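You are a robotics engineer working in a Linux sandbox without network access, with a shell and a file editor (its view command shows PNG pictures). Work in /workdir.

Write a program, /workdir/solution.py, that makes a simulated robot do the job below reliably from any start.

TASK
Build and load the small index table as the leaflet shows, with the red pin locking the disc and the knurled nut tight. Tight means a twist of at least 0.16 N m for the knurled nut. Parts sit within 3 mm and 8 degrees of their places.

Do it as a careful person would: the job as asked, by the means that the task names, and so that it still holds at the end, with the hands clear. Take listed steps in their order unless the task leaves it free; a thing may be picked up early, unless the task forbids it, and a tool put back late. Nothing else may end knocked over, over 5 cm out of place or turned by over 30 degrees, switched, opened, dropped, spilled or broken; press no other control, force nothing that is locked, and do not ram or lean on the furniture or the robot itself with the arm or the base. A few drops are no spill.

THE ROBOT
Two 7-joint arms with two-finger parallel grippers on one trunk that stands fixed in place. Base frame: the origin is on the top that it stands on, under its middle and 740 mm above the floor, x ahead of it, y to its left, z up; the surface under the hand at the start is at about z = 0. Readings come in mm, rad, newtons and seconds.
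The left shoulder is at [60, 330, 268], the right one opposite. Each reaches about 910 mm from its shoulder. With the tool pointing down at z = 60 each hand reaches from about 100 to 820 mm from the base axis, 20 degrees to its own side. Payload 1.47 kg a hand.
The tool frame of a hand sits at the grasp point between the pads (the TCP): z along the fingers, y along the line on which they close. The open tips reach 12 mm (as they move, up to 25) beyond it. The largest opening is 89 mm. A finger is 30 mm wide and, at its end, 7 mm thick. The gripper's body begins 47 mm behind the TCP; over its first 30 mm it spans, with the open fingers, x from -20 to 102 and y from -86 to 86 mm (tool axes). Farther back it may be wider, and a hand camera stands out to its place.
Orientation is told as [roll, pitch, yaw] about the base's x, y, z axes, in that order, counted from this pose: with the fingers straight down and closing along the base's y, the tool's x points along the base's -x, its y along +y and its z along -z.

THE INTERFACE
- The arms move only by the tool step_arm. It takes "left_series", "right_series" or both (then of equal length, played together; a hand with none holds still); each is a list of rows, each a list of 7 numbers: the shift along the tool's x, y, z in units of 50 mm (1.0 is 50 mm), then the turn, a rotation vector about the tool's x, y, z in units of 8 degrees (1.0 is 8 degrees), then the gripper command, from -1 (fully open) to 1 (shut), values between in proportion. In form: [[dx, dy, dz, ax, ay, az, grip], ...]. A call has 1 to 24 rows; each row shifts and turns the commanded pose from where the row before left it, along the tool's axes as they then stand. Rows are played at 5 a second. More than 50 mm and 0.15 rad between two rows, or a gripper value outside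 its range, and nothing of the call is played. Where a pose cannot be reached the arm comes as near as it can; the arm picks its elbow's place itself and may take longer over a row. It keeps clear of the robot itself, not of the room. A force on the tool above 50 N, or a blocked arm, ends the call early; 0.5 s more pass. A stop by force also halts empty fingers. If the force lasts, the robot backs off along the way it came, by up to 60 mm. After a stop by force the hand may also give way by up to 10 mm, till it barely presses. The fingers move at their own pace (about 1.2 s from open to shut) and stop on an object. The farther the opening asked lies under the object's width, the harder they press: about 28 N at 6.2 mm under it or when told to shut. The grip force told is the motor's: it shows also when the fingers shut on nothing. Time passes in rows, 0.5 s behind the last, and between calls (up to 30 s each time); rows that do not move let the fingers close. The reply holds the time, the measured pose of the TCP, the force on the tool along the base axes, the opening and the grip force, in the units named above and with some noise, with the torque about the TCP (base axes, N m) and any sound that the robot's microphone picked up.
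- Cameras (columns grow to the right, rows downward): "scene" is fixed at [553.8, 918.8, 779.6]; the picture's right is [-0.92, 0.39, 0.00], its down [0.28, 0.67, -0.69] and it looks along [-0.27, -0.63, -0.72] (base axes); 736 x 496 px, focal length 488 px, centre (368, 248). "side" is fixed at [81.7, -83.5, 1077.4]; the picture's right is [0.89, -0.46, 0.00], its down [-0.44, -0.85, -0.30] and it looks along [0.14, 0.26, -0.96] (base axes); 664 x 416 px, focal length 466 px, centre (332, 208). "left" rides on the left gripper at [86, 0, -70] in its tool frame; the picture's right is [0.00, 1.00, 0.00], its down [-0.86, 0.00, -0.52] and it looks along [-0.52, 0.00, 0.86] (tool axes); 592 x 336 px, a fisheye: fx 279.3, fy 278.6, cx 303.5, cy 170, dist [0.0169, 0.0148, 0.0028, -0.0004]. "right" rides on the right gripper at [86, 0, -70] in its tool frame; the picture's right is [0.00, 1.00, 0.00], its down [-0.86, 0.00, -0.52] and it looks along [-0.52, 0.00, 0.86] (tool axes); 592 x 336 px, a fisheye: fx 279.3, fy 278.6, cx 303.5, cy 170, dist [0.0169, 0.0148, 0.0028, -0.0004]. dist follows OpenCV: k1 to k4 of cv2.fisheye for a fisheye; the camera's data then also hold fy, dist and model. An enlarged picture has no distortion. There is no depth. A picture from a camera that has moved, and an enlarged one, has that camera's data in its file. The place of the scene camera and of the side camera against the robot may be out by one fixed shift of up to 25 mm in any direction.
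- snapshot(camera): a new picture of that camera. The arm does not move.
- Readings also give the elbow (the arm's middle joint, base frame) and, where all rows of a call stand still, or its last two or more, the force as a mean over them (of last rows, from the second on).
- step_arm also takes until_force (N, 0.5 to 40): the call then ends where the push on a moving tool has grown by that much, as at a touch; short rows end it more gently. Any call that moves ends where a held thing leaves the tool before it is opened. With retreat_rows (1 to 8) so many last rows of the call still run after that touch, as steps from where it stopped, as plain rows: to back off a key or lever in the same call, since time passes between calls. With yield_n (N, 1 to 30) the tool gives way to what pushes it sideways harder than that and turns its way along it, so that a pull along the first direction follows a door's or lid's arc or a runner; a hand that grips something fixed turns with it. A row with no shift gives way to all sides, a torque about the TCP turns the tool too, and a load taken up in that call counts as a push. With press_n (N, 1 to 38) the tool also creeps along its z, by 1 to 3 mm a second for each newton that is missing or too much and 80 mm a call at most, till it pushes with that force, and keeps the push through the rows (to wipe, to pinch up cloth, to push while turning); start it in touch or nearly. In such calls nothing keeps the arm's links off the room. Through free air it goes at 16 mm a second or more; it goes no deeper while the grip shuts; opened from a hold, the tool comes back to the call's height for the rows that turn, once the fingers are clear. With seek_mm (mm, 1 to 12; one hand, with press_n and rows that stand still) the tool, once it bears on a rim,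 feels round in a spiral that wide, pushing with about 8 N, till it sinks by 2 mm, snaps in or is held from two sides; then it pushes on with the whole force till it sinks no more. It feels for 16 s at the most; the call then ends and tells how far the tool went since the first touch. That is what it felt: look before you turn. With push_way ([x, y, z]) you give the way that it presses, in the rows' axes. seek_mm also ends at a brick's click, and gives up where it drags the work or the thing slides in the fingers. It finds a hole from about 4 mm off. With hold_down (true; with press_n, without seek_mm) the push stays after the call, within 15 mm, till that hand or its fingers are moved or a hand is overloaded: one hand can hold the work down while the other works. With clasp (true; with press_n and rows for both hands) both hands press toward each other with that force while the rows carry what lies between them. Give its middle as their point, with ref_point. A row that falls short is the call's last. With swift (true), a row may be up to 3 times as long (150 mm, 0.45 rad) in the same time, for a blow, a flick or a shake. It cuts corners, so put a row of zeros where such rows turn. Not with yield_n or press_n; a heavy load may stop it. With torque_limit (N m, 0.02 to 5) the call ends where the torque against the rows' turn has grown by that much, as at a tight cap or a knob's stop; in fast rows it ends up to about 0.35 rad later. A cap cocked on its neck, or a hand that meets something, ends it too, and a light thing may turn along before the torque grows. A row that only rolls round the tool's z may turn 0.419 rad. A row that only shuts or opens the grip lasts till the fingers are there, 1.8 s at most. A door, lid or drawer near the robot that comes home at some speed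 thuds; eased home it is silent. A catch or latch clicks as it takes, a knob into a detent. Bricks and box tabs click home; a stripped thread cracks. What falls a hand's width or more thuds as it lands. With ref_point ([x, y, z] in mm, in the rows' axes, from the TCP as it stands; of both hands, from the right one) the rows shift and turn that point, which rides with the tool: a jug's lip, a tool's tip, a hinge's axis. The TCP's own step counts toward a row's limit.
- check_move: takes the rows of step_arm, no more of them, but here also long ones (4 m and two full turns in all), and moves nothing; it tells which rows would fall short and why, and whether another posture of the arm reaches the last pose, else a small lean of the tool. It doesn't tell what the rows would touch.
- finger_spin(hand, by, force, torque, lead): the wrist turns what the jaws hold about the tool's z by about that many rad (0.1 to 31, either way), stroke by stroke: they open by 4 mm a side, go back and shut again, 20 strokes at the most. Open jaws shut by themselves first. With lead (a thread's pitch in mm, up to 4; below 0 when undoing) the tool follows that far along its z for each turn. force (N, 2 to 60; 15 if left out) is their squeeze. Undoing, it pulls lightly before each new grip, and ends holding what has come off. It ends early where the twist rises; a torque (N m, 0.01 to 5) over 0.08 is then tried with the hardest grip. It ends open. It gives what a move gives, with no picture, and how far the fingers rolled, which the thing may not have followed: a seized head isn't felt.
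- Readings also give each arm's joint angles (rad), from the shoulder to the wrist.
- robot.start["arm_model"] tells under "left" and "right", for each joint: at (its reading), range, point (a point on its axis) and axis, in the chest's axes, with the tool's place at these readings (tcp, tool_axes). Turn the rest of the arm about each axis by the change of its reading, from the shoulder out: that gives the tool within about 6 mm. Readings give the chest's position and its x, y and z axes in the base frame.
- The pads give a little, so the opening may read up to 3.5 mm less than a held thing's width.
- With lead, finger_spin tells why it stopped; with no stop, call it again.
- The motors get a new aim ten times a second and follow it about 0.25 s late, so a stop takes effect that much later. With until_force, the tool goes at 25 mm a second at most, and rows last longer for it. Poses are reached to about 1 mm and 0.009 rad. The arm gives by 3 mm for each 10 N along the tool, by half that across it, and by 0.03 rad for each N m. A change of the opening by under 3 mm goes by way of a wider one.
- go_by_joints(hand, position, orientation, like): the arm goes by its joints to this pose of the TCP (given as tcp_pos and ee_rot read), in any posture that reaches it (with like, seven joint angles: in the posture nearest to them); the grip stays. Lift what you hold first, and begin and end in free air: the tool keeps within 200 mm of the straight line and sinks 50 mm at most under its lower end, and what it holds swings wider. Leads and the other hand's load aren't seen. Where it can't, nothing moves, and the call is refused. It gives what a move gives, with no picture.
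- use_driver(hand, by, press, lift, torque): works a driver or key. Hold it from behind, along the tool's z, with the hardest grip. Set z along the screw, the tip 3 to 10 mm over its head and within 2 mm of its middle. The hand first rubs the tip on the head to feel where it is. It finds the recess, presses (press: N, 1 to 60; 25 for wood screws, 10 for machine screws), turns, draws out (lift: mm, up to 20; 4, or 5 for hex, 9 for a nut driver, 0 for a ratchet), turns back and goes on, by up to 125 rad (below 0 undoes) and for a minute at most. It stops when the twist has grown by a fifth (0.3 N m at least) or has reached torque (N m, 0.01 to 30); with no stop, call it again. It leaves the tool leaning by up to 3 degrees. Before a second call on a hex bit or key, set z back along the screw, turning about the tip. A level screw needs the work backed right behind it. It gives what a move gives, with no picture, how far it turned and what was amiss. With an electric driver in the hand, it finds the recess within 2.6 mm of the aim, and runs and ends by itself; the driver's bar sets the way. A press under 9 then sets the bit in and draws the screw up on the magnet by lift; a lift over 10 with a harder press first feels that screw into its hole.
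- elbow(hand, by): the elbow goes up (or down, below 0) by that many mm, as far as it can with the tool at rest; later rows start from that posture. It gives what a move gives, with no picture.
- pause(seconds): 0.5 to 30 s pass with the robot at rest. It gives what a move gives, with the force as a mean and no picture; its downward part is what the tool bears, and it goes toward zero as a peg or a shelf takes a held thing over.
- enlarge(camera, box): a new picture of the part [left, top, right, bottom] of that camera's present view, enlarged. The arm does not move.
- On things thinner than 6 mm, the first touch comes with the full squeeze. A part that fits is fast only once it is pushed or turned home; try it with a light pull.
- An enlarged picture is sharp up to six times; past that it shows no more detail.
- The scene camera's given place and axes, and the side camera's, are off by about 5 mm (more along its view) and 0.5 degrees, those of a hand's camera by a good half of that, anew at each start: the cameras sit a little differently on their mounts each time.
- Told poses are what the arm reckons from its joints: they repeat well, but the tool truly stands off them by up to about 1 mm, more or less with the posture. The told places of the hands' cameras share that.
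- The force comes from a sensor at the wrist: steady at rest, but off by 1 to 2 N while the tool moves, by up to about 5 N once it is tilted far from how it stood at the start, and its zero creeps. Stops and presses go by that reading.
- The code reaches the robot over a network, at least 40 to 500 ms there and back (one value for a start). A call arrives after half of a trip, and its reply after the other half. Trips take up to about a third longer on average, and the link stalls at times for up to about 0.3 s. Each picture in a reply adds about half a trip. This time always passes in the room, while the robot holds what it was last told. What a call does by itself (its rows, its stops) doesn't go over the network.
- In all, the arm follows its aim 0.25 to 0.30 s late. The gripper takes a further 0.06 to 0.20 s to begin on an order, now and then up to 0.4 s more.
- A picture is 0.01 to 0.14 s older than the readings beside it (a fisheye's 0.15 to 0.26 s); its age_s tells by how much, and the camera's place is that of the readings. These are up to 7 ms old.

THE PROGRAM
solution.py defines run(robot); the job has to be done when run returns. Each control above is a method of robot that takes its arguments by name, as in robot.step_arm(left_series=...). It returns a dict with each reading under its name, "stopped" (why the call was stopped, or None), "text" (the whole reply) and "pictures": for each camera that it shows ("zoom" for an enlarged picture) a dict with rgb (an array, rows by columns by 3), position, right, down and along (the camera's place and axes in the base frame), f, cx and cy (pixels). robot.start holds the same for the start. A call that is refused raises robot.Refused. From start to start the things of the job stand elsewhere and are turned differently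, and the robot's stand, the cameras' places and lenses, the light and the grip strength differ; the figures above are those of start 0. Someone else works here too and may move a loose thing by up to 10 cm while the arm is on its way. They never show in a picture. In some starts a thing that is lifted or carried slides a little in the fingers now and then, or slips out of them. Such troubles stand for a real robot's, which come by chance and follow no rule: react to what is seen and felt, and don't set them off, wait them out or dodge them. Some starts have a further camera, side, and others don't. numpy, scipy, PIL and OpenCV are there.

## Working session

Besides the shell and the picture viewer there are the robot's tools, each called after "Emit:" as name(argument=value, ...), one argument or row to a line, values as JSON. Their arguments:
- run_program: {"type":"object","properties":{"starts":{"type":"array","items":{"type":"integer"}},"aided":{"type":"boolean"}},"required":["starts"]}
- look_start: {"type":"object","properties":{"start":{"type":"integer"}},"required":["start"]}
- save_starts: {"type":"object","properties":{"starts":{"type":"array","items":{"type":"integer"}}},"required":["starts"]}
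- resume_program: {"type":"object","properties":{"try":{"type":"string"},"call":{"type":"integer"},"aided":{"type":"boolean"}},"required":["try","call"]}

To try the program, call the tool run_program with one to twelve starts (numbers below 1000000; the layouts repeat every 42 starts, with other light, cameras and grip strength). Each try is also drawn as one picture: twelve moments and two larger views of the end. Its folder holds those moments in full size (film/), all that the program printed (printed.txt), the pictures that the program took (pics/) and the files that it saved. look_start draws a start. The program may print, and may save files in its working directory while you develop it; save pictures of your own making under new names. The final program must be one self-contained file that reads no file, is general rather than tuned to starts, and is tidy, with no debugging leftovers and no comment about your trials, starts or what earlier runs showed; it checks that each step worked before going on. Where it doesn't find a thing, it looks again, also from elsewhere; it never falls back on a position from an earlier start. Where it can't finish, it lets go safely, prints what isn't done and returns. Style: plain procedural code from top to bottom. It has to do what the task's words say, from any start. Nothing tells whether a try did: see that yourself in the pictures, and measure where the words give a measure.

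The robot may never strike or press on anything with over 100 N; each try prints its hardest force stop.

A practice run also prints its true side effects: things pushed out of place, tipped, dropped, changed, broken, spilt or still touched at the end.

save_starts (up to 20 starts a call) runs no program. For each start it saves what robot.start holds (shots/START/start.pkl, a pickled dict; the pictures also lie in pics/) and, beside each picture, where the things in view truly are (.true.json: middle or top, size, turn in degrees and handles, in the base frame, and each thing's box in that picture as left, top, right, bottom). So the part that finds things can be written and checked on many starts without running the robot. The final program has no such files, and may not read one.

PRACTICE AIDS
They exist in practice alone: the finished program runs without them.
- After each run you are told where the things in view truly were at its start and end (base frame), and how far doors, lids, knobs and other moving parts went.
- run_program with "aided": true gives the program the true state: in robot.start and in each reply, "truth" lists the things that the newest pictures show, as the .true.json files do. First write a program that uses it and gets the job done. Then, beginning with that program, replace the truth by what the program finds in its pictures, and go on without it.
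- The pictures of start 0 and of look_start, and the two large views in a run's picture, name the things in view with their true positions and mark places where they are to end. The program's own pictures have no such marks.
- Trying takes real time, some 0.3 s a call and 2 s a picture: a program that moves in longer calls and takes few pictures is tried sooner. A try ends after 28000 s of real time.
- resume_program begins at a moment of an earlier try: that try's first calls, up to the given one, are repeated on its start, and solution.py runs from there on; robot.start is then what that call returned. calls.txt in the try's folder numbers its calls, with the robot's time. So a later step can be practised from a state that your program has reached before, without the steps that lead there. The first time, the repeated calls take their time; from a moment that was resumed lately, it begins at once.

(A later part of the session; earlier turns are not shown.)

```bash
cd /workdir && cat src/p6_plan.py; cat devrun.py; cat t3.py t6.py lg.sh st.py ov.py ed.py
```

```text
# ------------------------------------------------------------------ choosing a grasp

TILTS = (0, -12, 12, -22, 22, -32, 32, 45)


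def finger_places(thing, spec):
    """The leans, shifts aside and heights at which the finger tips may be set round the thing."""
    if not is_level(thing):
        return itertools.product(TILTS + (58, 68, 76), {*spec.slides, -14, 14}, (2, 6, 11, 17, 24))
    lows = spec.lows if lean(thing.place) < 1 else (2,)
    return itertools.product(TILTS, spec.slides, {*lows, 2, 5, 8} if thing.fallen and lows else lows)


def grasps(thing):
    """The ways to grip the thing as it lies, each with a cost for how little it bears or how much it leans."""
    floor, found = carry(thing.place, HULL[thing.kind])[:, 2].min(), []
    for spec, own in [(spec, own) for spec in GRIPS[thing.kind] for own in spec.frames]:
        centre, line = (thing.place @ own)[:3, 3], (thing.place @ own)[:3, 1]
        if abs(line[2]) > (0.45 if thing.fallen else 0.15):
            continue
        # The pads turn a leaning part square between them as they shut.
        place = twisted(pose(centre), [0, 0, 0, *np.degrees(line[2]) * np.cross([0, 0, 1], line)]) @ thing.place
        face, hull = carry(place @ own, spec.face), carry(place, HULL[thing.kind])
        for flip, (tilt, slide, low) in itertools.product((-90, 90), finger_places(thing, spec)):
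            axes = tool_axes(heading(line) + flip, tilt)
            aside = np.r_[axes[:2, 0], 0] / np.hypot(*axes[:2, 0])
            tips = pose(np.r_[centre[:2], floor + low + 15 * abs(axes[2, 0])] + slide * aside, axes)
            local, body = (face - tips[:3, 3]) @ axes, (hull - tips[:3, 3]) @ axes
            inside = np.minimum(15 - abs(local[:, 0]), np.where(local[:, 2] > -35, -local[:, 2], 0))
            in_way = (abs(body[:, 0]) < 16) & (body[:, 2] < 1) & ((abs(body[:, 1]) > spec.width / 2 + 1.2) | (body[:, 2] < -60))
            touched = face[inside > 0.4]
            if inside.max() < 3.5 or in_way.any() or np.ptp(touched, axis=0).max() < 3:
                continue
            bite = min(inside.max(), np.ptp(touched, axis=0).max())
            cost = (spec.cost + abs(slide) / 12 + 0.4 * max(0, 6 - bite) + 0.15 * max(0, 10 - bite) + 6 * abs(line[2])
                    + abs(tilt) / (15 if lean(thing.place) < 1 else 60))
            tool = tips @ pose((0, 0, -finger_reach(spec.width)))
            found.append(SimpleNamespace(tool=tool, width=spec.width, gap=spec.gap, play=round(25 * abs(line[2])), cost=cost,
                                         held=inverse(tool) @ place, point=carry(inverse(place), touched.mean(0))))
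    return found


def righting_grasps(thing):
    """The grasps of a fallen part, each with a way to lay it on the bench; the nearer to its right way up, the cheaper."""
    goals = ((lean(LAID[thing.kind]), 0), (90, 5), (180, 0 if thing.kind in TWO_SIDED else 10))
    tilts = np.arange(-34, 78, 2)
    tools = np.array([tool_axes(0, tilt) for tilt in tilts])
    found = []
    for grasp, (goal, extra) in itertools.product(grasps(thing), goals):
        axes = tools @ grasp.held[:3, :3]
        off = abs(np.degrees(np.arccos(np.clip(axes[:, 2, 2], -1, 1))) - goal)
        costs = np.where(off < 11, off / 4 + abs(tilts) / 60 + extra, np.inf)
        rest = lying(thing.kind, axes[costs.argmin()])
        tips = carry(rest @ inverse(grasp.held), [(x, 0, finger_reach(grasp.width)) for x in (-15, 15)])
        if costs.min() < np.inf and tips[:, 2].min() > 0.5:
            found.append(SimpleNamespace(**{**vars(grasp), "cost": grasp.cost + costs.min(), "rest": rest}))
    return found


def seat_of(job, step, host_place=None):
    host = job.fitted[step.host]
    seat = (host.place if host_place is None else host_place) @ inverse(host.seat) @ step.seat
    return level(*seat[:3, 3], heading(seat[:3, 0]))


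def seats_of(job, step):
    """The poses in which the part may go into its seat."""
    return [seat_of(job, step) @ level(0, 0, 0, yaw) for yaw in range(0, 360, SYMMETRY.get(step.kind, 15))]


def spare_spots(job, thing, taker):
    """Free places on the bench that the taker's hand reaches, as frames turned all ways, with their costs."""
    room = ndimage.distance_transform_edt(job.heights[::4, ::4, 0] <= 0) * 4
    spots = []
    for x, y in itertools.product(range(130, 520, 15), range(-560, 800, 15)):
        free = sample(room, (np.array([x, y]) - MAP_CORNER) / 4) - RADIUS[thing.kind]
        radii = {h: np.hypot(x - SHOULDER[h][0], y - SHOULDER[h][1]) for h in HANDS}
        if free > 14 and 220 < radii[taker] < 660:
            way = np.linalg.norm([x, y] - thing.place[:2, 3])
            spots.append((max(0, 55 - free) / 10 + abs(radii[taker] - 400) / 200 + way / 400, x, y, radii))
    chosen = set()
    for giver in HANDS:
        mine = []
        for cost, x, y, radii in sorted(spots, key=lambda s: s[0] + max(0, abs(s[3][giver] - 400) - 140) / 40):
            if len(mine) < 4 and 220 < radii[giver] < 680 and all(np.hypot(x - u, y - v) > 50 for _, u, v in mine):
                mine.append((cost, x, y))
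        chosen.update(mine)
    return [(level(x, y, 0, yaw), cost) for cost, x, y in sorted(chosen) for yaw in range(0, 360, 30)]


def alike(a, b, distance, angle):
    return apart(a, b) < distance and angle_between(a, b) < angle


def stop_cost(job, hand, tool, opening):
    """What speaks against opening or shutting the fingers in this pose."""
    cost = reach_cost(hand, tool)
    if cost == np.inf:
        return cost
    return cost + crowding(job, hand, tool, opening) + 3 * sum(h == hand and alike(tool, t, 25, 20) for h, t in job.mishaps)


def cheapest(job, thing, choices, targets, limit=np.inf, anywhere=False, hope=0.0):
    """The cheapest plan that takes the thing by one of the grasps to one of that grasp's targets.

    With anywhere, the thing may lie wherever it suits. Hope is what a target is expected to cost at the least."""
    stops, verdicts, queue, order = {}, [], [], itertools.count()

    def stop(hand, tool, opening):
        key = (hand, opening, *np.round(tool[:3].ravel() * 20 + 0.013).astype(int))
        if key not in stops:
            stops[key] = SimpleNamespace(tool=tool, opening=opening, cost=stop_cost(job, hand, tool, opening))
        return stops[key]

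    def in_reach(hand, there):
        known = [ok for h, tool, ok in verdicts if h == hand and alike(tool, there.tool, 1 if ok else 6, 5)]
        if not known:
            known.append(len(verdicts) < 150 and reachable(job, hand, there.tool, there.opening))
            verdicts.append((hand, there.tool, known[0]))
        return known[0]

    def consider(price, **plan):
        if price < limit:
            heapq.heappush(queue, (price, next(order), plan))

    for grasp, hand in itertools.product(choices, HANDS):
        for play, extra in ((11, 0), (5, 4))[:1 + thing.fallen]:
            consider(2 * grasp.cost + 0.4 * (hand != job.hand) + extra + hope, hand=hand, grasp=grasp, play=play)
    while queue:
        price, _, plan = heapq.heappop(queue)
        hand, grasp = plan["hand"], plan["grasp"]
        if "pick" not in plan:
            pick = stop(hand, grasp.tool, grasp.width + grasp.play + plan["play"])
            consider(price + (0 if anywhere else pick.cost), pick=pick, **plan)
        elif "drop" not in plan:
            for target, extra in targets(grasp):
                drop = stop(hand, target @ inverse(grasp.held), grasp.width + 2 * grasp.gap)
                consider(price - hope + drop.cost + extra, drop=drop, target=target, relay=extra > 0, **plan)
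        elif (anywhere or in_reach(hand, plan["pick"])) and in_reach(hand, plan["drop"]):
            return SimpleNamespace(thing=thing, price=price, width=grasp.width, point=grasp.point, held=grasp.held, **plan)
    return None


def is_entered(thing, step, seat):
    """Whether the part already stands in its seat, if not all the way."""
    error = thing.place[:3, 3] - seat[:3, 3]
    return lean(thing.place) < 1 and np.hypot(*error[:2]) < 4.5 and -4 < error[2] < step.depth - 2.5


def choose_plan(job, thing, step):
    """The best way to bring the thing to its seat, or first to a spare spot, turning it up if it has fallen over."""
    map_room(job, without=thing)
    kind, seat = thing.kind, seat_of(job, step)
    if not is_level(thing):
        spots = spare_spots(job, thing, min(HANDS, key=lambda hand: apart(pose(SHOULDER[hand]), seat)))
        return cheapest(job, thing, righting_grasps(thing), lambda g: [(s @ g.rest, cost) for s, cost in spots], hope=5)
    seats = [(place, 0) for place in seats_of(job, step)]
    choices = grasps(thing)
    fitting = [g for g in choices if kind != "nut" or abs(g.held[2, 2]) > 0.999 and np.hypot(*g.held[:2, 3]) < 1]
    if is_entered(thing, step, seat):
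        nearest = min(seats, key=lambda entry: angle_between(entry[0], thing.place))
        return cheapest(job, thing, fitting, lambda _: [nearest])
    direct = cheapest(job, thing, fitting, lambda _: seats)
    limit = np.inf if direct is None else direct.price - 5
    then = cheapest(job, thing, fitting, lambda _: seats, limit, anywhere=True) if thing.relays < 5 else None
    if then is None:
        return direct
    places = [(spot @ lying(kind, thing.place[:3, :3]), cost) for spot, cost in spare_spots(job, thing, then.hand)]
    places = [(p, cost + stop_cost(job, then.hand, p @ inverse(then.held), then.width + 11)) for p, cost in places]
    return cheapest(job, thing, choices, lambda _: places, limit - then.price + 3, hope=2) or direct
"""dev wrapper: logs, overlays and state snapshots round core.py"""
import sys,pickle,time,os,glob,traceback,builtins
sys.path.insert(0,'/workdir')
import core as C, numpy as np, cv2
np.set_printoptions(precision=2,suppress=True,linewidth=200)
S=dict(n=0,pic=0,t=0,t0=time.time(),step='prep')
def log(*a):
    with open('log.txt','a') as f: builtins.print(f"[{S['n']} {S['t']:.0f}s]",*a,file=f)
class Proxy:
    def __init__(s,r): s.r=r;s.start=r.start;s.Refused=r.Refused
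    def __getattr__(s,name):
        f=getattr(s.r,name)
        def g(**k):
            S['n']+=1
            try: r=f(**k)
            except s.Refused as e: log('REFUSED',name,str(e)[:200]);raise
            S['t']=r.get('time_s',S['t']) or S['t']
            if name=='check_move':
                if 'every row' not in r['text']: log('  check:',r['text'][:110].replace('\n',' '))
            elif name=='finger_spin' or 'seek_mm' in k or 'press_n' in k: log(' ',name,str(r['stopped']).split('):')[-1].split(';')[0],'|',' '.join(l.split('tool went')[-1] for l in r['text'].split('\n') if not l.startswith(('left_','right_','chest','time_s','stopped','left joints','right joints')))[:200],r[k.get('hand','left' if 'left_series' in k else 'right')+'_tcp_pos'])
            elif r.get('stopped') or 'heard' in r['text'].lower() or 'sound' in r['text'].lower():
                h='left' if 'left_series' in k else 'right';log('  stop:',str(r['stopped']).split(';')[0].replace('the force on the tool changed by as much as was asked','as much as')[:90],np.array(r[h+'_force']),'w',r[h+'_width'],' '.join(l for l in r['text'].split('\n') if 'ound' in l or 'heard' in l)[:100])
            return r
        return g
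def overlay(v,kind,P,screens,text):
    if not hasattr(v,'ov'): v.ov=np.clip(v.image,0,255).astype(np.uint8);S['pic']+=1;v.name=f"v{S['pic']:03d}";v.nt=0;cv2.putText(v.ov,f"{v.name} {S['step']}",(4,585),0,.6,(255,255,255),1,cv2.LINE_AA)
    for p in C.shown_edges(v,kind,P,screens)[1]: cv2.circle(v.ov,tuple(int(round(x*16)) for x in np.clip(p,-1e4,1e4)),18,(255,0,255),-1,cv2.LINE_AA,4)
    v.nt+=1;cv2.putText(v.ov,text,(4,22*v.nt),0,.7,(255,255,0),2,cv2.LINE_AA);cv2.imwrite(v.name+'.jpg',v.ov[...,::-1])
    if KEEP: pickle.dump({k:(x.round().astype(np.uint8) if k=='image' else x) for k,x in vars(v).items() if k!='ov'}|dict(kind=kind,place=P,screens=screens),open(f'{v.name}_{v.nt}.pkl','wb'))
    return v.name
KEEP=True
def wrap(name,after):
    f=getattr(C,name)
    def g(*a,**k):
        r=f(*a,**k);after(r,*a,**k);return r
    setattr(C,name,g)
def diff(A,B,kind,F=np.eye(3)):
    return F.T@(C.middle(kind,A)-C.middle(kind,B)),C.Rotation.from_matrix(F.T@A[:3,:3]@B[:3,:3].T@F).as_rotvec(degrees=True)
def install():
    C.print=lambda *a:(log('PRINT',*a))
    def bf(r,v,kind,places,spread,screens,frame,enough):
        if sys._getframe(2).f_code.co_name=='measure_held': return
        log(' ',sys._getframe(2).f_code.co_name,overlay(v,kind,r[0],screens,f'{kind} {r[1]:.2f}'),kind,f'{r[1]:.2f}',*diff(r[0],places[0],kind))
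    wrap('best_fit',bf)
    mh=C.measure_held
    def held(job,v,plan):
        H=plan.held;s=mh(job,v,plan);k=plan.thing.kind
        log('  held',overlay(v,k,v.tool@plan.held,[C.finger_screen(v.tool,plan.width)],f'held {s:.2f}'),f'{s:.2f}',*diff(plan.held,H,k),'w',job.reply[plan.hand+'_width']);return s
    C.measure_held=held
    mg=C.measure_grip
    def grp(job,plan):
        H=plan.held;mg(job,plan);log('  grip',*diff(plan.held,H,plan.thing.kind),'w',job.reply[plan.hand+'_width'])
    C.measure_grip=grp
    def cp(p,job,t,targets,may):
        log(' plan',t.kind,C.middle(t.kind,t.place)[:2].round(),'NONE' if p is None else f"{p.hand} relay={p.relay} w={p.width} pick {C.polar(p.hand,p.pick.tool)[[0,1,3,5]].round()} c={p.pick.cost:.1f} drop {C.polar(p.hand,p.drop.tool)[[0,1,3,5]].round()} c={p.drop.cost:.1f} price={p.price:.1f} held={p.held[[0,2],3].round(1)}")
    wrap('choose_plan',cp)
    wrap('sink',lambda r,job,h,tool,extra=0,**k:log(f'  sink to {extra} left {r:.1f} xy',(C.told_pose(job.reply,h)-tool)[:2,3],'F',np.array(job.reply[h+'_force'])))
    wrap('move',lambda r,job,h,poses,*a,**k:None if r or k else log('  MOVE SHORT',h,C.polar(h,poses[-1]).round(),C.polar(h,job.aim[h]).round(),np.array(job.reply[h+'_joint angles']),job.reply['stopped']))
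    wrap('calibrate',lambda r,job,h:log('cal',h,(job.mount[h]-C.MOUNT)[:3,3],C.Rotation.from_matrix(C.MOUNT[:3,:3].T@job.mount[h][:3,:3]).as_rotvec(degrees=True)))
    def ts(r,job,views):
        log('stock',' '.join(f'{t.kind}({t.place[0,3]:.0f},{t.place[1,3]:.0f})' for t in job.things if t.seat is None),'MISSING',[k for k,c in C.COUNT.items() if sum(t.kind==k for t in job.things)<c])
        pickle.dump([C.SimpleNamespace(**{**vars(v),'image':v.image.round().astype(np.uint8)}) for v in views],open(f"survey{S['n']}.pkl",'wb'))
    wrap('take_stock',ts)
    def det(r,v,kinds):
        if sys._getframe(2).f_code.co_name=='look_again':
            log('  wide',overlay(v,'bush',C.level(0,0,-900),(),str(kinds)),[(round(s,2),k,P[:3,3].round()) for s,k,P in C.best_guesses(r)])
    wrap('detect',det)
    for n in('take','insert','is_seated','look_again'): wrap(n,lambda r,*a,n=n,**k:None if r else log(' FAIL',n))
def main(robot,resume=None,upto=99):
    install();robot=Proxy(robot);k0=0
    if resume:
        job,k0,S['n']=pickle.load(open(resume,'rb'));job.robot=robot;C.map_room(job)
    else: job=C.prepare(robot)
    done=k0
    try:
        for k in range(k0,min(upto,len(C.STEPS))):
            st=C.STEPS[k];S['step']=st.name;log(f'== {k} {st.name}')
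            pickle.dump((C.SimpleNamespace(**{a:b for a,b in vars(job).items() if a not in('robot','heights')}),k,S['n']),open(f'state{k}.pkl','wb'))
            if not C.do_step(job,st): break
            done=k+1
        for h in C.HANDS: C.park(job,h)
    except Exception: log(traceback.format_exc());print(traceback.format_exc()[-100:])
    print('done',done,'real',round(time.time()-S['t0']));log('END done',done)
from viz import *
import core,time,sys
np.set_printoptions(precision=1,suppress=True,linewidth=200)
core.reachable=lambda *a,**k:True
def why(job,hand,tool,opening):
    groups=[carry(tool,p) for p in gripper_points(opening)]+[wrist_place(hand,tool)+BALL]
    return [round(float((heights_under(job,p)[:,0]-(p[:,2]-r+.6)).max()),1) for p,r in zip(groups,(0,.5,1,1,1))]
for k in map(int,sys.argv[1:]):
    T,st=pickle.load(open(f'pics/room{k}.pkl','rb'));T0=time.time()
    job=SimpleNamespace(things=[new_thing(t.kind,t.place) for t in T],strangers=st,fitted={},mishaps=[],hand='left')
    b=[t for t in job.things if t.kind=='base'][0];b.seat=np.eye(4);job.fitted['base']=b
    for s in STEPS:
        t=[t for t in job.things if t.kind==s.kind and t.seat is None][0];seat=seat_of(job,s)
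        tg=[seat@level(0,0,0,y) for y in range(0,360,SYMMETRY.get(s.kind,15))]
        for n in range(4):
            t0=time.time();p=choose_plan(job,t,tg,n<3)
            if p is None:
                print(k,s.name,'NONE',t.place[:2,3]);map_room(job,t)
                for nm in('pick','drop'):
                  R=[]
                  for h in HANDS:
                    for g in grasps(t):
                      for tl in ([g.tool] if nm=='pick' else [q@inverse(t.place)@g.tool for q in tg[:4]]):
                        if reach_cost(h,tl)<99:
                            y=why(job,h,tl,g.width+(11 if nm=='pick' else 2*g.gap));R.append((max(y),y,h,polar(h,tl).round()))
                  R.sort(key=lambda r:r[0]);print('   ',nm,len(R),R[:1])
            elif p.relay or p.price>4.5 or n: print(k,s.name,f"{p.hand} relay={p.relay} w={p.width} pick {polar(p.hand,p.pick.tool)[[0,1,3,5]].round()} c={p.pick.cost:.1f} drop {polar(p.hand,p.drop.tool)[[0,1,3,5]].round()} c={p.drop.cost:.1f} price={p.price:.1f} held={p.held[[0,2],3]}",round(time.time()-t0,1))
            if p: job.hand=p.hand
            if p and p.relay: t.place=p.target
            else: break
        t.place=seat;t.seat=s.seat;job.fitted[s.name]=t
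    print('time',round(time.time()-T0))
# offline: righting plans for fallen parts.  t6.py room where kinds...
from viz import *
import core,time,sys
np.set_printoptions(precision=1,suppress=True,linewidth=200)
core.reachable=lambda *a,**k:True
k=int(sys.argv[1]);where=sys.argv[2];kinds=sys.argv[3:]
POSES=dict(block=[(90,0)],bearing=[(90,0)],bush=[(103.6,0),(180,0)],spacer=[(90,0)],pin=[(180,0)],cover=[(15,0)],nut=[(90,0),(163,0),(180,0)],nest=[(15,0),(90,90),(90,0),(180,0)],piece=[(97,90),(116,0),(180,0)],arm=[(90,90),(168,0),(90,0)],sensor=[(95,0)])
rng=np.random.default_rng(k)
for kind in kinds or POSES:
  for th,side in POSES[kind]:
    T,st=pickle.load(open(f'pics/room{k}.pkl','rb'))
    job=SimpleNamespace(things=[new_thing(t.kind,t.place) for t in T],strangers=st,fitted={},mishaps=[],hand='left')
    b=[t for t in job.things if t.kind=='base'][0];b.seat=np.eye(4);job.fitted['base']=b
    for s in STEPS:
        t=[t for t in job.things if t.kind==s.kind and t.seat is None][0]
        if s.kind==kind and s.name[-1] not in '12': break
        t.place=seat_of(job,s);t.seat=s.seat;job.fitted[s.name]=t
    map_room(job,t);rest=level(0,0,0,rng.uniform(0,360))@lying(kind,turn(y=th)@turn(z=side))
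    for _ in range(3000):
        xy=carry(b.place,[*rng.uniform(-1,1,2)*(100 if where=='on' else 190),0]);P=shifted(rest,*xy[:2]);h=heights_under(job,carry(P,HULL[kind]))[:,0]
        if (h.max()==0 if where!='on' else h.max()>0 and np.percentile(h,15)>=h.max()-10 and h.max()<70): break
    lay(t,shifted(P,z=h.max()));out=f'{kind} {th}/{side} z{h.max()}:'
    for n in range(5):
        t0=time.time();p=choose_plan(job,t,s)
        if p is None: out+=f' NONE ({time.time()-t0:.0f}s)';break
        out+=f" [{p.hand[0]} w{p.width} {polar(p.hand,p.pick.tool)[5]:.0f}>{polar(p.hand,p.drop.tool)[5]:.0f} lean {lean(p.target):.0f} ${p.price:.0f} {time.time()-t0:.0f}s]"
        if not p.relay: break
        lay(t,p.target,13);t.relays+=1;job.hand=p.hand
    print(out,flush=True)
#!/bin/bash
# lg.sh run [from-step] : short log
f=$(ls -d /workdir/runs/$1*|head -1)/log.txt
awk -v s="${2:--1}" -v e="${3:-99}" '/== /{k=$4} (k==""&&s<0)||(k!=""&&k>=s&&k<=e)' $f | grep -v -e 'check:' -e '^left_' -e '^right_' -e 'stop: stopped in row.*as much as' | sed -e "s/'push_way.*\]}//" -e 's/stopped in row [0-9]* ([a-z]* hand)//' -e 's/; the commanded pose is now the measured one//' -e 's/  */ /g' -e 's/\[ /[/g' -e 's/ \]/]/g' | cut -c1-${W:-170}
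import re,sys,glob,numpy as np
np.set_printoptions(precision=1,suppress=True,linewidth=200)
R={}
for f in sorted(glob.glob(f'/workdir/runs/{sys.argv[1]}*/log.txt')):
    L=open(f).read().split('\n');st=f.split('start')[1].split('/')[0];cur=None
    for l in L:
        m=re.search(r'plan (\w+) .*?\] (left|right) relay=False.*drop \[(.*?)\]',l)
        if m: cur=dict(st=st,hand=m[2][0],drop=np.fromstring(m[3],sep=' '),sinks=[],seek=[],seat=None,grip=None,seated=None);R.setdefault(m[1],[]).append(cur)
        if cur is None: continue
        vec=lambda s:np.fromstring(s,sep=' ')
        m=re.search(r'sink to (-2|4) left (\S+) xy \[(.*?)\] F \[(.*?)\]',l)
        if m: cur['sinks'].append((float(m[2]),vec(m[3]),vec(m[4])))
        m=re.search(r'first touch: \[(.*?)\]',l)
        if m: cur['seek'].append(np.array(eval(m[1])))
        m=re.search(r'grip \[(.*?)\]',l)
        if m: cur['grip']=vec(m[1])
        m=re.search(r'measure_seat \S+ \S+ (\S+) \[(.*?)\]',l)
        if m and cur['seat'] is None: cur['seat']=(float(m[1]),vec(m[2]))
        m=re.search(r'is_seated v\S+ \S+ (\S+) \[(.*?)\]',l)
        if m: cur['seated']=(float(m[1]),vec(m[2]))
for k,C in R.items():
    C=[c for c in C if c['sinks']];bad=[c for c in C if c['sinks'][0][0]>(11 if k=='nut' else 2.6)]
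    S=np.array([c['seated'][1] for c in C if c['seated']]);G=np.array([c['grip'] for c in C if c['grip'] is not None])
    print(k,len(C),'caught',len(bad),'first',np.array([c['sinks'][0][0] for c in C])[:14],'seated z',S[:,2].mean().round(1),S[:,2].std().round(1),'minscore',min(c['seated'][0] for c in C if c['seated']),'grip',G.mean(0),G.std(0))
    for c in bad if len(sys.argv)>2 else []:
        yaw=np.radians(c['drop'][1]+c['drop'][2]);X=np.array([[-np.cos(yaw),-np.sin(yaw)],[-np.sin(yaw),np.cos(yaw)]])
        print('    ',c['st'],c['hand'],c['drop'][[0,2,3]].astype(int),[s[0] for s in c['sinks']][:4],'xy',X@c['sinks'][0][1],'seek',*[X@s[:2] for s in c['seek'][:2]],'grip',c['grip'],'end',X@c['seated'][1][:2] if c['seated'] else None)
import sys,cv2,numpy as np,glob
# ov.py run cols size n1 n2 ... -> pics/ov.png
d=glob.glob('/workdir/runs/'+sys.argv[1]+'*')[0];c=int(sys.argv[2]);s=int(sys.argv[3])
I=[cv2.resize(cv2.imread(f'{d}/v{int(n):03d}.jpg'),(s,s),interpolation=cv2.INTER_AREA) for n in sys.argv[4:]]
while len(I)%c:I.append(I[0]*0)
cv2.imwrite('/workdir/pics/ov.png',np.vstack([np.hstack(I[i:i+c]) for i in range(0,len(I),c)]))
def sub(f,*pairs):
    f='/workdir/'+f;s=open(f).read()
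    for a,b in zip(pairs[::2],pairs[1::2]):
        assert s.count(a)==1,(s.count(a),a)
        s=s.replace(a,b)
    open(f,'w').write(s)
def func(f,name,text):
    import re
    f='/workdir/'+f;s=open(f).read();m=re.search(r'^def '+name+r'\(.*?(?=^\S|\Z)',s,re.S|re.M)
    a=m.start();n=re.search(r'\n\n\n(?=\S)|\Z',s[a:]);b=a+n.start()
    open(f,'w').write(s[:a]+text.strip('\n')+(s[b:] or '\n'))
```

```bash
cd /workdir && cat src/p7_act.py
```

```text
# ------------------------------------------------------------------ handling a part

# For each go at a seat: the push in newtons and the width of the spiral that feels for the way in.
GENTLE_EFFORTS = ((3, 2), (3, 4), (4, 3), (6, 4))
FIRM_EFFORTS = ((6, 3), (9, 4), (9, 4), (12, 5))
THREAD_LENGTH = 8.4


def height_over(job, hand, tool):
    return told_pose(job.reply, hand)[2, 3] - tool[2, 3]


def sink(job, hand, tool, extra=0.0, step=2.0, force=8.0):
    """Goes straight down to the height of this pose, or until it touches; gives the height left."""
    here = job.aim[hand]
    move(job, hand, [shifted(here, z=tool[2, 3] + extra - here[2, 3])], step, until_force=force)
    return height_over(job, hand, tool)


def rise(job, hand, by, **guard):
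    return move(job, hand, [shifted(job.aim[hand], z=by)], 12, **guard)


def holds(job, plan):
    return abs(job.reply[plan.hand + "_width"] - plan.width + 1.5) < 3.2


def load_of(plan):
    return carry(plan.held, HULL[plan.thing.kind])


def let_go(job, hand, opening):
    job.held = None
    set_fingers(job, hand, opening)
    rise(job, hand, 20)


def leaning(place, frame, angles):
    """The pose swung by each of the angles, both ways, about the frame's y axis."""
    return [twisted(frame, [0, 0, 0, 0, sign * angle, 0]) @ place for angle in angles for sign in (-1, 1)]


def find_closely(job, view, thing):
    """The thing's pose in a close picture, and how well it shows there."""
    centre, screens = middle(thing.kind, thing.place), screens_for(job, view, thing)
    if not thing.fallen:
        return best_fit(view, thing.kind, around(thing.place), [5, 5, 0.5, 0.01, 0.01, 5], screens, pose(centre), 0.9)
    guesses = around(thing.place, (5,)) + [shifted(thing.place, z=up) for up in (-6, 6, 12)]
    guesses += [place for yaw in (0, 90) for place in leaning(thing.place, level(*centre, yaw), (12, 24))]
    return any_way_up(view, thing.kind, guesses, screens)[0]


def take(job, plan):
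    """Looks at the part and grips it. False if that is to be planned anew."""
    hand, thing, before = plan.hand, plan.thing, plan.thing.place
    use(job, hand)
    map_room(job)
    job.opening[hand], job.grip[hand] = plan.pick.opening, grip_command(plan.pick.opening)
    view = look_at(job, hand, plan.pick.tool, middle(thing.kind, before), RADIUS[thing.kind] + 14)
    if view is None:
        job.mishaps.append((hand, plan.pick.tool))
        return False
    place, score = find_closely(job, view, thing)
    if score < 0.68:
        thing.lost = True
        return False
    lay(thing, place)
    moved = np.linalg.norm(middle(thing.kind, thing.place) - middle(thing.kind, before))
    if moved > (3 if thing.fallen else 5) or angle_between(thing.place, before) > (5 if thing.fallen else 8):
        return False
    tool = thing.place @ inverse(before) @ plan.pick.tool
    if travel(job, hand, tool) and sink(job, hand, tool, step=2 if thing.fallen else 4, force=6) < 2.5:
        job.opening[hand], job.grip[hand] = plan.width, 1.0
        stand(job, hand, 3)
        if holds(job, plan):
            job.held, plan.origin = thing, tool @ plan.held
            measure_grip(job, plan)
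            map_room(job, without=thing)
            return True
    job.mishaps.append((hand, plan.pick.tool))
    let_go(job, hand, plan.pick.opening)
    return False


def has_slipped(job, plan):
    """Whether the part has left the fingers; it then counts as lost somewhere below them."""
    if job.held and not holds(job, plan):
        thing = plan.thing
        print(f"The {thing.kind} slipped out of the fingers.")
        thing.place = shifted(thing.place, *(middle(thing.kind, job.aim[plan.hand] @ plan.held)
                                             - middle(thing.kind, thing.place))[:2])
        thing.lost = thing.fallen = True
        let_go(job, plan.hand, plan.drop.opening)
    return job.held is None


def put_down(job, plan, target):
    """Sets the held part down; where the arm cannot get there, back where it came from."""
    hand, thing, tool = plan.hand, plan.thing, target @ inverse(plan.held)
    arrived = travel(job, hand, tool, load_of(plan))
    if has_slipped(job, plan):
        return
    if not arrived and target is not plan.origin:
        job.mishaps.append((hand, plan.drop.tool))
        return put_down(job, plan, plan.origin)
    sink(job, hand, tool, 12, step=4, force=6)
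    sink(job, hand, tool, -4, step=1, force=4)
    if not has_slipped(job, plan):
        lay(thing, shifted(target, *(told_pose(job.reply, hand) @ plan.held - target)[:2, 3]), 13)
        let_go(job, hand, plan.drop.opening + 4)


def photo_of_load(job, plan):
    kind = plan.thing.kind
    return photo_of(job, plan.hand, [middle(kind, job.aim[plan.hand] @ plan.held)], min(85, RADIUS[kind] + 10))


def measure_grip(job, plan):
    """Finds how the part sits in the fingers that have just shut on it."""
    view = photo_of_load(job, plan)
    between = carry(inverse(view.tool) @ plan.origin, plan.point)
    plan.held = pose(between * [1, 0, 1], plan.held[:3, :3]) @ pose(-plan.point)
    place, score = fit(view, plan.thing.kind, view.tool @ plan.held, [0.5, 1, 0.7, 0.05, 0.05, 1.5],
                       [finger_screen(view.tool, plan.width)], frame=view.tool @ pose(between))
    if score > 0.5:
        plan.held = inverse(view.tool) @ place
    if plan.thing.fallen:
        measure_held(job, view, plan)


def measure_held(job, view, plan):
    """Follows the part if it has slid down or swung in the fingers."""
    kind, expected = plan.thing.kind, view.tool @ plan.held
    frame = level(*carry(expected, plan.point), heading(view.tool[:3, 1]) - 90)
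    screens = screens_for(job, view, plan.thing)
    place, score = fit(view, kind, expected, [0.1, 0.3, 0.2, 0.03, 0.1, 0.3], screens, (0.8, 0.6, 0.5), frame)
    guesses = [shifted(expected, z=-drop) for drop in (0, 3, 6, 9, -3, -6)] + leaning(expected, frame, (8, 16, 25))
    slid, better = best_fit(view, kind, guesses, [0.5, 0.5, 5, 0.2, 4, 1], screens, frame, 0.92)
    if better > score + 0.05:
        place, score = slid, better
    if score > 0.4:
        plan.held = inverse(view.tool) @ place
    return score


def measure_seat(job, view, step, plan):
    """Finds the part that carries the seat and sets the target by it; False if it is not as it should be."""
    host, seat = job.fitted[step.host], seat_of(job, step)
    screens = screens_for(job, view, host)
    if job.held:
        screens.append((SHAPES[job.held.kind], view.tool @ plan.held))
    guesses = around(host.place, (3, 7))
    if step.kind == "pin":
        guesses += [host.place @ level(0, 0, 0, yaw) for yaw in range(-44, 45, 4)]
    place, score = best_fit(view, host.kind, guesses, [3, 3, 0.4, 0.01, 0.01, 0.7], screens,
                            level(*seat[:2, 3], seat[2, 3] + step.depth), 0.9)
    found, turned = seat_of(job, step, place), angle_between(place, host.place)
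    if score > 0.55 and step.kind == "pin" and turned > 3:
        host.place, host.seat, host.fallen = place, None, True
        del job.fitted[step.host]
        return False
    if score < 0.5 or apart(found, seat) > (12 if score > 0.8 else 5):
        job.base_in_doubt = True
        return False
    plan.target = found @ inverse(seat) @ min(seats_of(job, step), key=lambda s: angle_between(s, plan.target))
    plan.target[2, 3] = step.seat[2, 3]
    return True


def line_up(job, plan, step):
    """Measures the held part and its seat in one picture and brings the part just over the seat."""
    hand, in_hand = plan.hand, middle(step.kind, plan.held)
    entry = shifted(plan.target, z=step.depth)[:3, 3]
    if step.kind == "disc":
        view = look_at(job, hand, plan.drop.tool, entry, 30, load_of(plan)) and photo_of_load(job, plan)
    else:
        view = look_at(job, hand, plan.drop.tool, entry, max(28, RADIUS[step.kind]), load_of(plan), [in_hand])
    if view is None or not holds(job, plan):
        return False
    measure_held(job, view, plan)
    if step.kind != "disc" and not measure_seat(job, view, step, plan):
        return False
    tool = plan.target @ inverse(plan.held)
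    return travel(job, hand, tool, load_of(plan)) and sink(job, hand, tool, step.depth + 7, step=4) < step.depth + 10


def press_home(job, plan, push, spiral):
    """Lowers the held part into its seat, feeling for the way in wherever it catches."""
    hand, kind, last = plan.hand, plan.thing.kind, np.inf
    goal = shifted(plan.target, z=THREAD_LENGTH * (kind == "nut"))
    while holds(job, plan):
        left = sink(job, hand, goal @ inverse(plan.held), -2, step=0.7 if kind in DELICATE else 1.6, force=push)
        if last < np.inf or left > 2.6:
            measure_held(job, photo_of_load(job, plan), plan)
            left = height_over(job, hand, goal @ inverse(plan.held))
        if left < 2.6:
            return holds(job, plan)
        if left > last - 1.5 or abs(lean(job.aim[hand] @ plan.held)) > 7 or not holds(job, plan):
            break
        last = left
        stand(job, hand, press_n=push, seek_mm=spiral, push_way=(-job.aim[hand][2, :3]).tolist())
    return False


def tighten(job, plan):
    """Spins the nut down its thread; True once it is tight."""
    for _ in range(6):
        job.reply = job.robot.finger_spin(hand=plan.hand, by=25, force=15, torque=0.3, lead=1.25)
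        job.aim[plan.hand] = told_pose(job.reply, plan.hand)
        if job.reply["stopped"]:
            return "twist" in job.reply["stopped"]
    return False


def insert(job, plan, step, entered):
    """Brings the held part into its seat and lets go of it there. True if it is then to be looked for in the seat."""
    hand, thing = plan.hand, plan.thing
    plan.firm = step.kind != "nut"
    for push, spiral in GENTLE_EFFORTS if step.kind in DELICATE else FIRM_EFFORTS:
        if entered and step.kind in SYMMETRY:
            place = level(*(job.aim[hand] @ plan.held)[:3, 3], heading(plan.target[:3, 0]))
            move(job, hand, [place @ inverse(plan.held)], until_force=15)
        if not entered and not line_up(job, plan, step):
            break
        if press_home(job, plan, push, spiral):
            plan.firm = plan.firm or tighten(job, plan)
            thing.place = plan.target
            let_go(job, hand, plan.drop.opening)
            return True
        if not holds(job, plan):
            break
        rise(job, hand, max(5, step.depth + 15 - height_over(job, hand, plan.target @ inverse(plan.held))))
        entered = False
    if has_slipped(job, plan):
        return np.linalg.norm((thing.place - plan.target)[:2, 3]) < 12
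    job.mishaps.append((hand, plan.drop.tool))
    put_down(job, plan, plan.origin)
    return False


def is_seated(job, plan, step):
    """Looks whether the part sits where it belongs."""
    thing, centre = plan.thing, middle(step.kind, plan.target)
    radius = max(RADIUS[step.kind] + 8, 65 * thing.lost)
    thing.place, thing.fallen, thing.lost = plan.target, True, True
    map_room(job)
    view = look_at(job, plan.hand, plan.drop.tool, centre, radius)
    if view is None:
        return False
    guesses = [shifted(plan.target, z=up) for up in np.arange(0, min(step.depth, 50) + 2, 4)]
    place, score = best_fit(view, step.kind, guesses, [1.5, 1.5, 2, 1.5, 1.5, 3], screens_for(job, view, thing),
                            pose(centre), 0.85)
    if score < 0.62:
        return False
    lay(thing, place)
    error = middle(step.kind, place) - centre
    if np.hypot(*error[:2]) > 4.5 or error[2] > 3.2 or angle_between(place, plan.target) > 6:
        return False
    thing.place = level(*place[:2, 3], step.seat[2, 3], heading(place[:3, 0]))
    return True


def note_fitted(job, step, thing):
    """Books the part as fitted, its pose told the way round that the leaflet's seat has it."""
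    period, yaw = SYMMETRY.get(step.kind, 1), heading(seat_of(job, step)[:3, 0])
    yaw += (heading(thing.place[:3, 0]) - yaw + period / 2) % period - period / 2
    thing.place, thing.seat = level(*thing.place[:3, 3], yaw), step.seat
    job.fitted[step.name] = thing
    print("Fitted:", step.name)


def loose_parts(job, step):
    """The parts that may serve for this step, the most urgent first; looks for any that are lost."""
    loose = [t for t in job.things if t.kind == step.kind and t.seat is None]
    if not loose:
        loose.append(new_thing(step.kind, job.fitted["base"].place @ LAID[step.kind], lost=True))
    for thing in [t for t in loose if t.lost]:
        job.things = [t for t in job.things if t is not thing]
        if look_again(job, thing):
            job.things.append(thing)
    return sorted((t for t in loose if not t.lost),
                  key=lambda t: (not t.fallen, -t.relays, apart(t.place, seat_of(job, step))))


def attempt(job, step):
    """One go at a step of the leaflet; False if no part for it is to be found."""
    if job.base_in_doubt:
        find_base_again(job)
    loose, seat = loose_parts(job, step), seat_of(job, step)
    plan = next(filter(None, (choose_plan(job, thing, step) for thing in loose)), None)
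    if plan is None:
        for thing in loose[:1]:
            thing.lost = True
        return bool(loose)
    entered = is_entered(plan.thing, step, seat)
    if step.kind == "disc" and not plan.relay and not entered:
        map_room(job)
        view = look_at(job, plan.hand, plan.drop.tool, carry(seat, (15, -15, 0)), 85)
        if view is None:
            job.mishaps.append((plan.hand, plan.drop.tool))
        if view is None or not measure_seat(job, view, step, plan):
            return True
    if not take(job, plan):
        return True
    if not entered and not rise(job, plan.hand, 14, until_force=20) and not has_slipped(job, plan):
        job.mishaps.append((plan.hand, plan.pick.tool))
        put_down(job, plan, plan.origin)
    elif plan.relay and job.held:
        plan.thing.relays += 1
        put_down(job, plan, plan.target)
    elif job.held and insert(job, plan, step, entered) and is_seated(job, plan, step) and plan.firm:
        note_fitted(job, step, plan.thing)
    return True


# ------------------------------------------------------------------ the job

def new_job(robot):
    job = SimpleNamespace(
        robot=robot, reply=robot.start, hand=HANDS[0], held=None, things=[], fitted={}, mishaps=[],
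        base_in_doubt=False, aim={h: told_pose(robot.start, h) for h in HANDS}, grip={h: -1.0 for h in HANDS},
        opening={h: FULL_OPEN for h in HANDS}, mount={h: MOUNT for h in HANDS}, strangers=np.zeros(MAP_SIZE, np.int16))
    map_room(job)
    return job


def prepare(job):
    """Looks over the bench, sets up the cameras and finds the base."""
    for hand in HANDS:
        park_by_joints(job, hand)
    for shift in (0, 60, -60):
        views = list(survey(job, shift))
        take_stock(job, views)
        if any(t.kind == "base" for t in job.things):
            break
    for hand in HANDS:
        calibrate(job, hand)
    take_stock(job, views)
    for base in [t for t in job.things if t.kind == "base"]:
        base.seat, job.fitted["base"] = np.eye(4), base


def steps_left(job):
    return [step for step in STEPS if step.name not in job.fitted]


def build(job):
    """Works through the leaflet in its order, trying each step again as often as is reasonable."""
    tries = collections.Counter()
    while "base" in job.fitted and steps_left(job):
        step = steps_left(job)[0]
        tries[step.name] += 1
        if tries[step.name] > 20 or not attempt(job, step):
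            return


def clear_hands(job):
    """Sets down what is still held and takes both arms away from the work."""
    if job.held:
        sink(job, job.hand, level(0, 0, 20), force=4)
        let_go(job, job.hand, job.opening[job.hand] + 11)
    map_room(job)
    for hand in HANDS:
        park(job, hand)


def run(robot):
    job = new_job(robot)
    try:
        prepare(job)
        build(job)
    except robot.Refused as refusal:
        print("The robot refused a move:", refusal)
    clear_hands(job)
    left = [step.name for step in steps_left(job)]
    print("Not done: " + ", ".join(left) if left else "The index table is built and loaded.")
```

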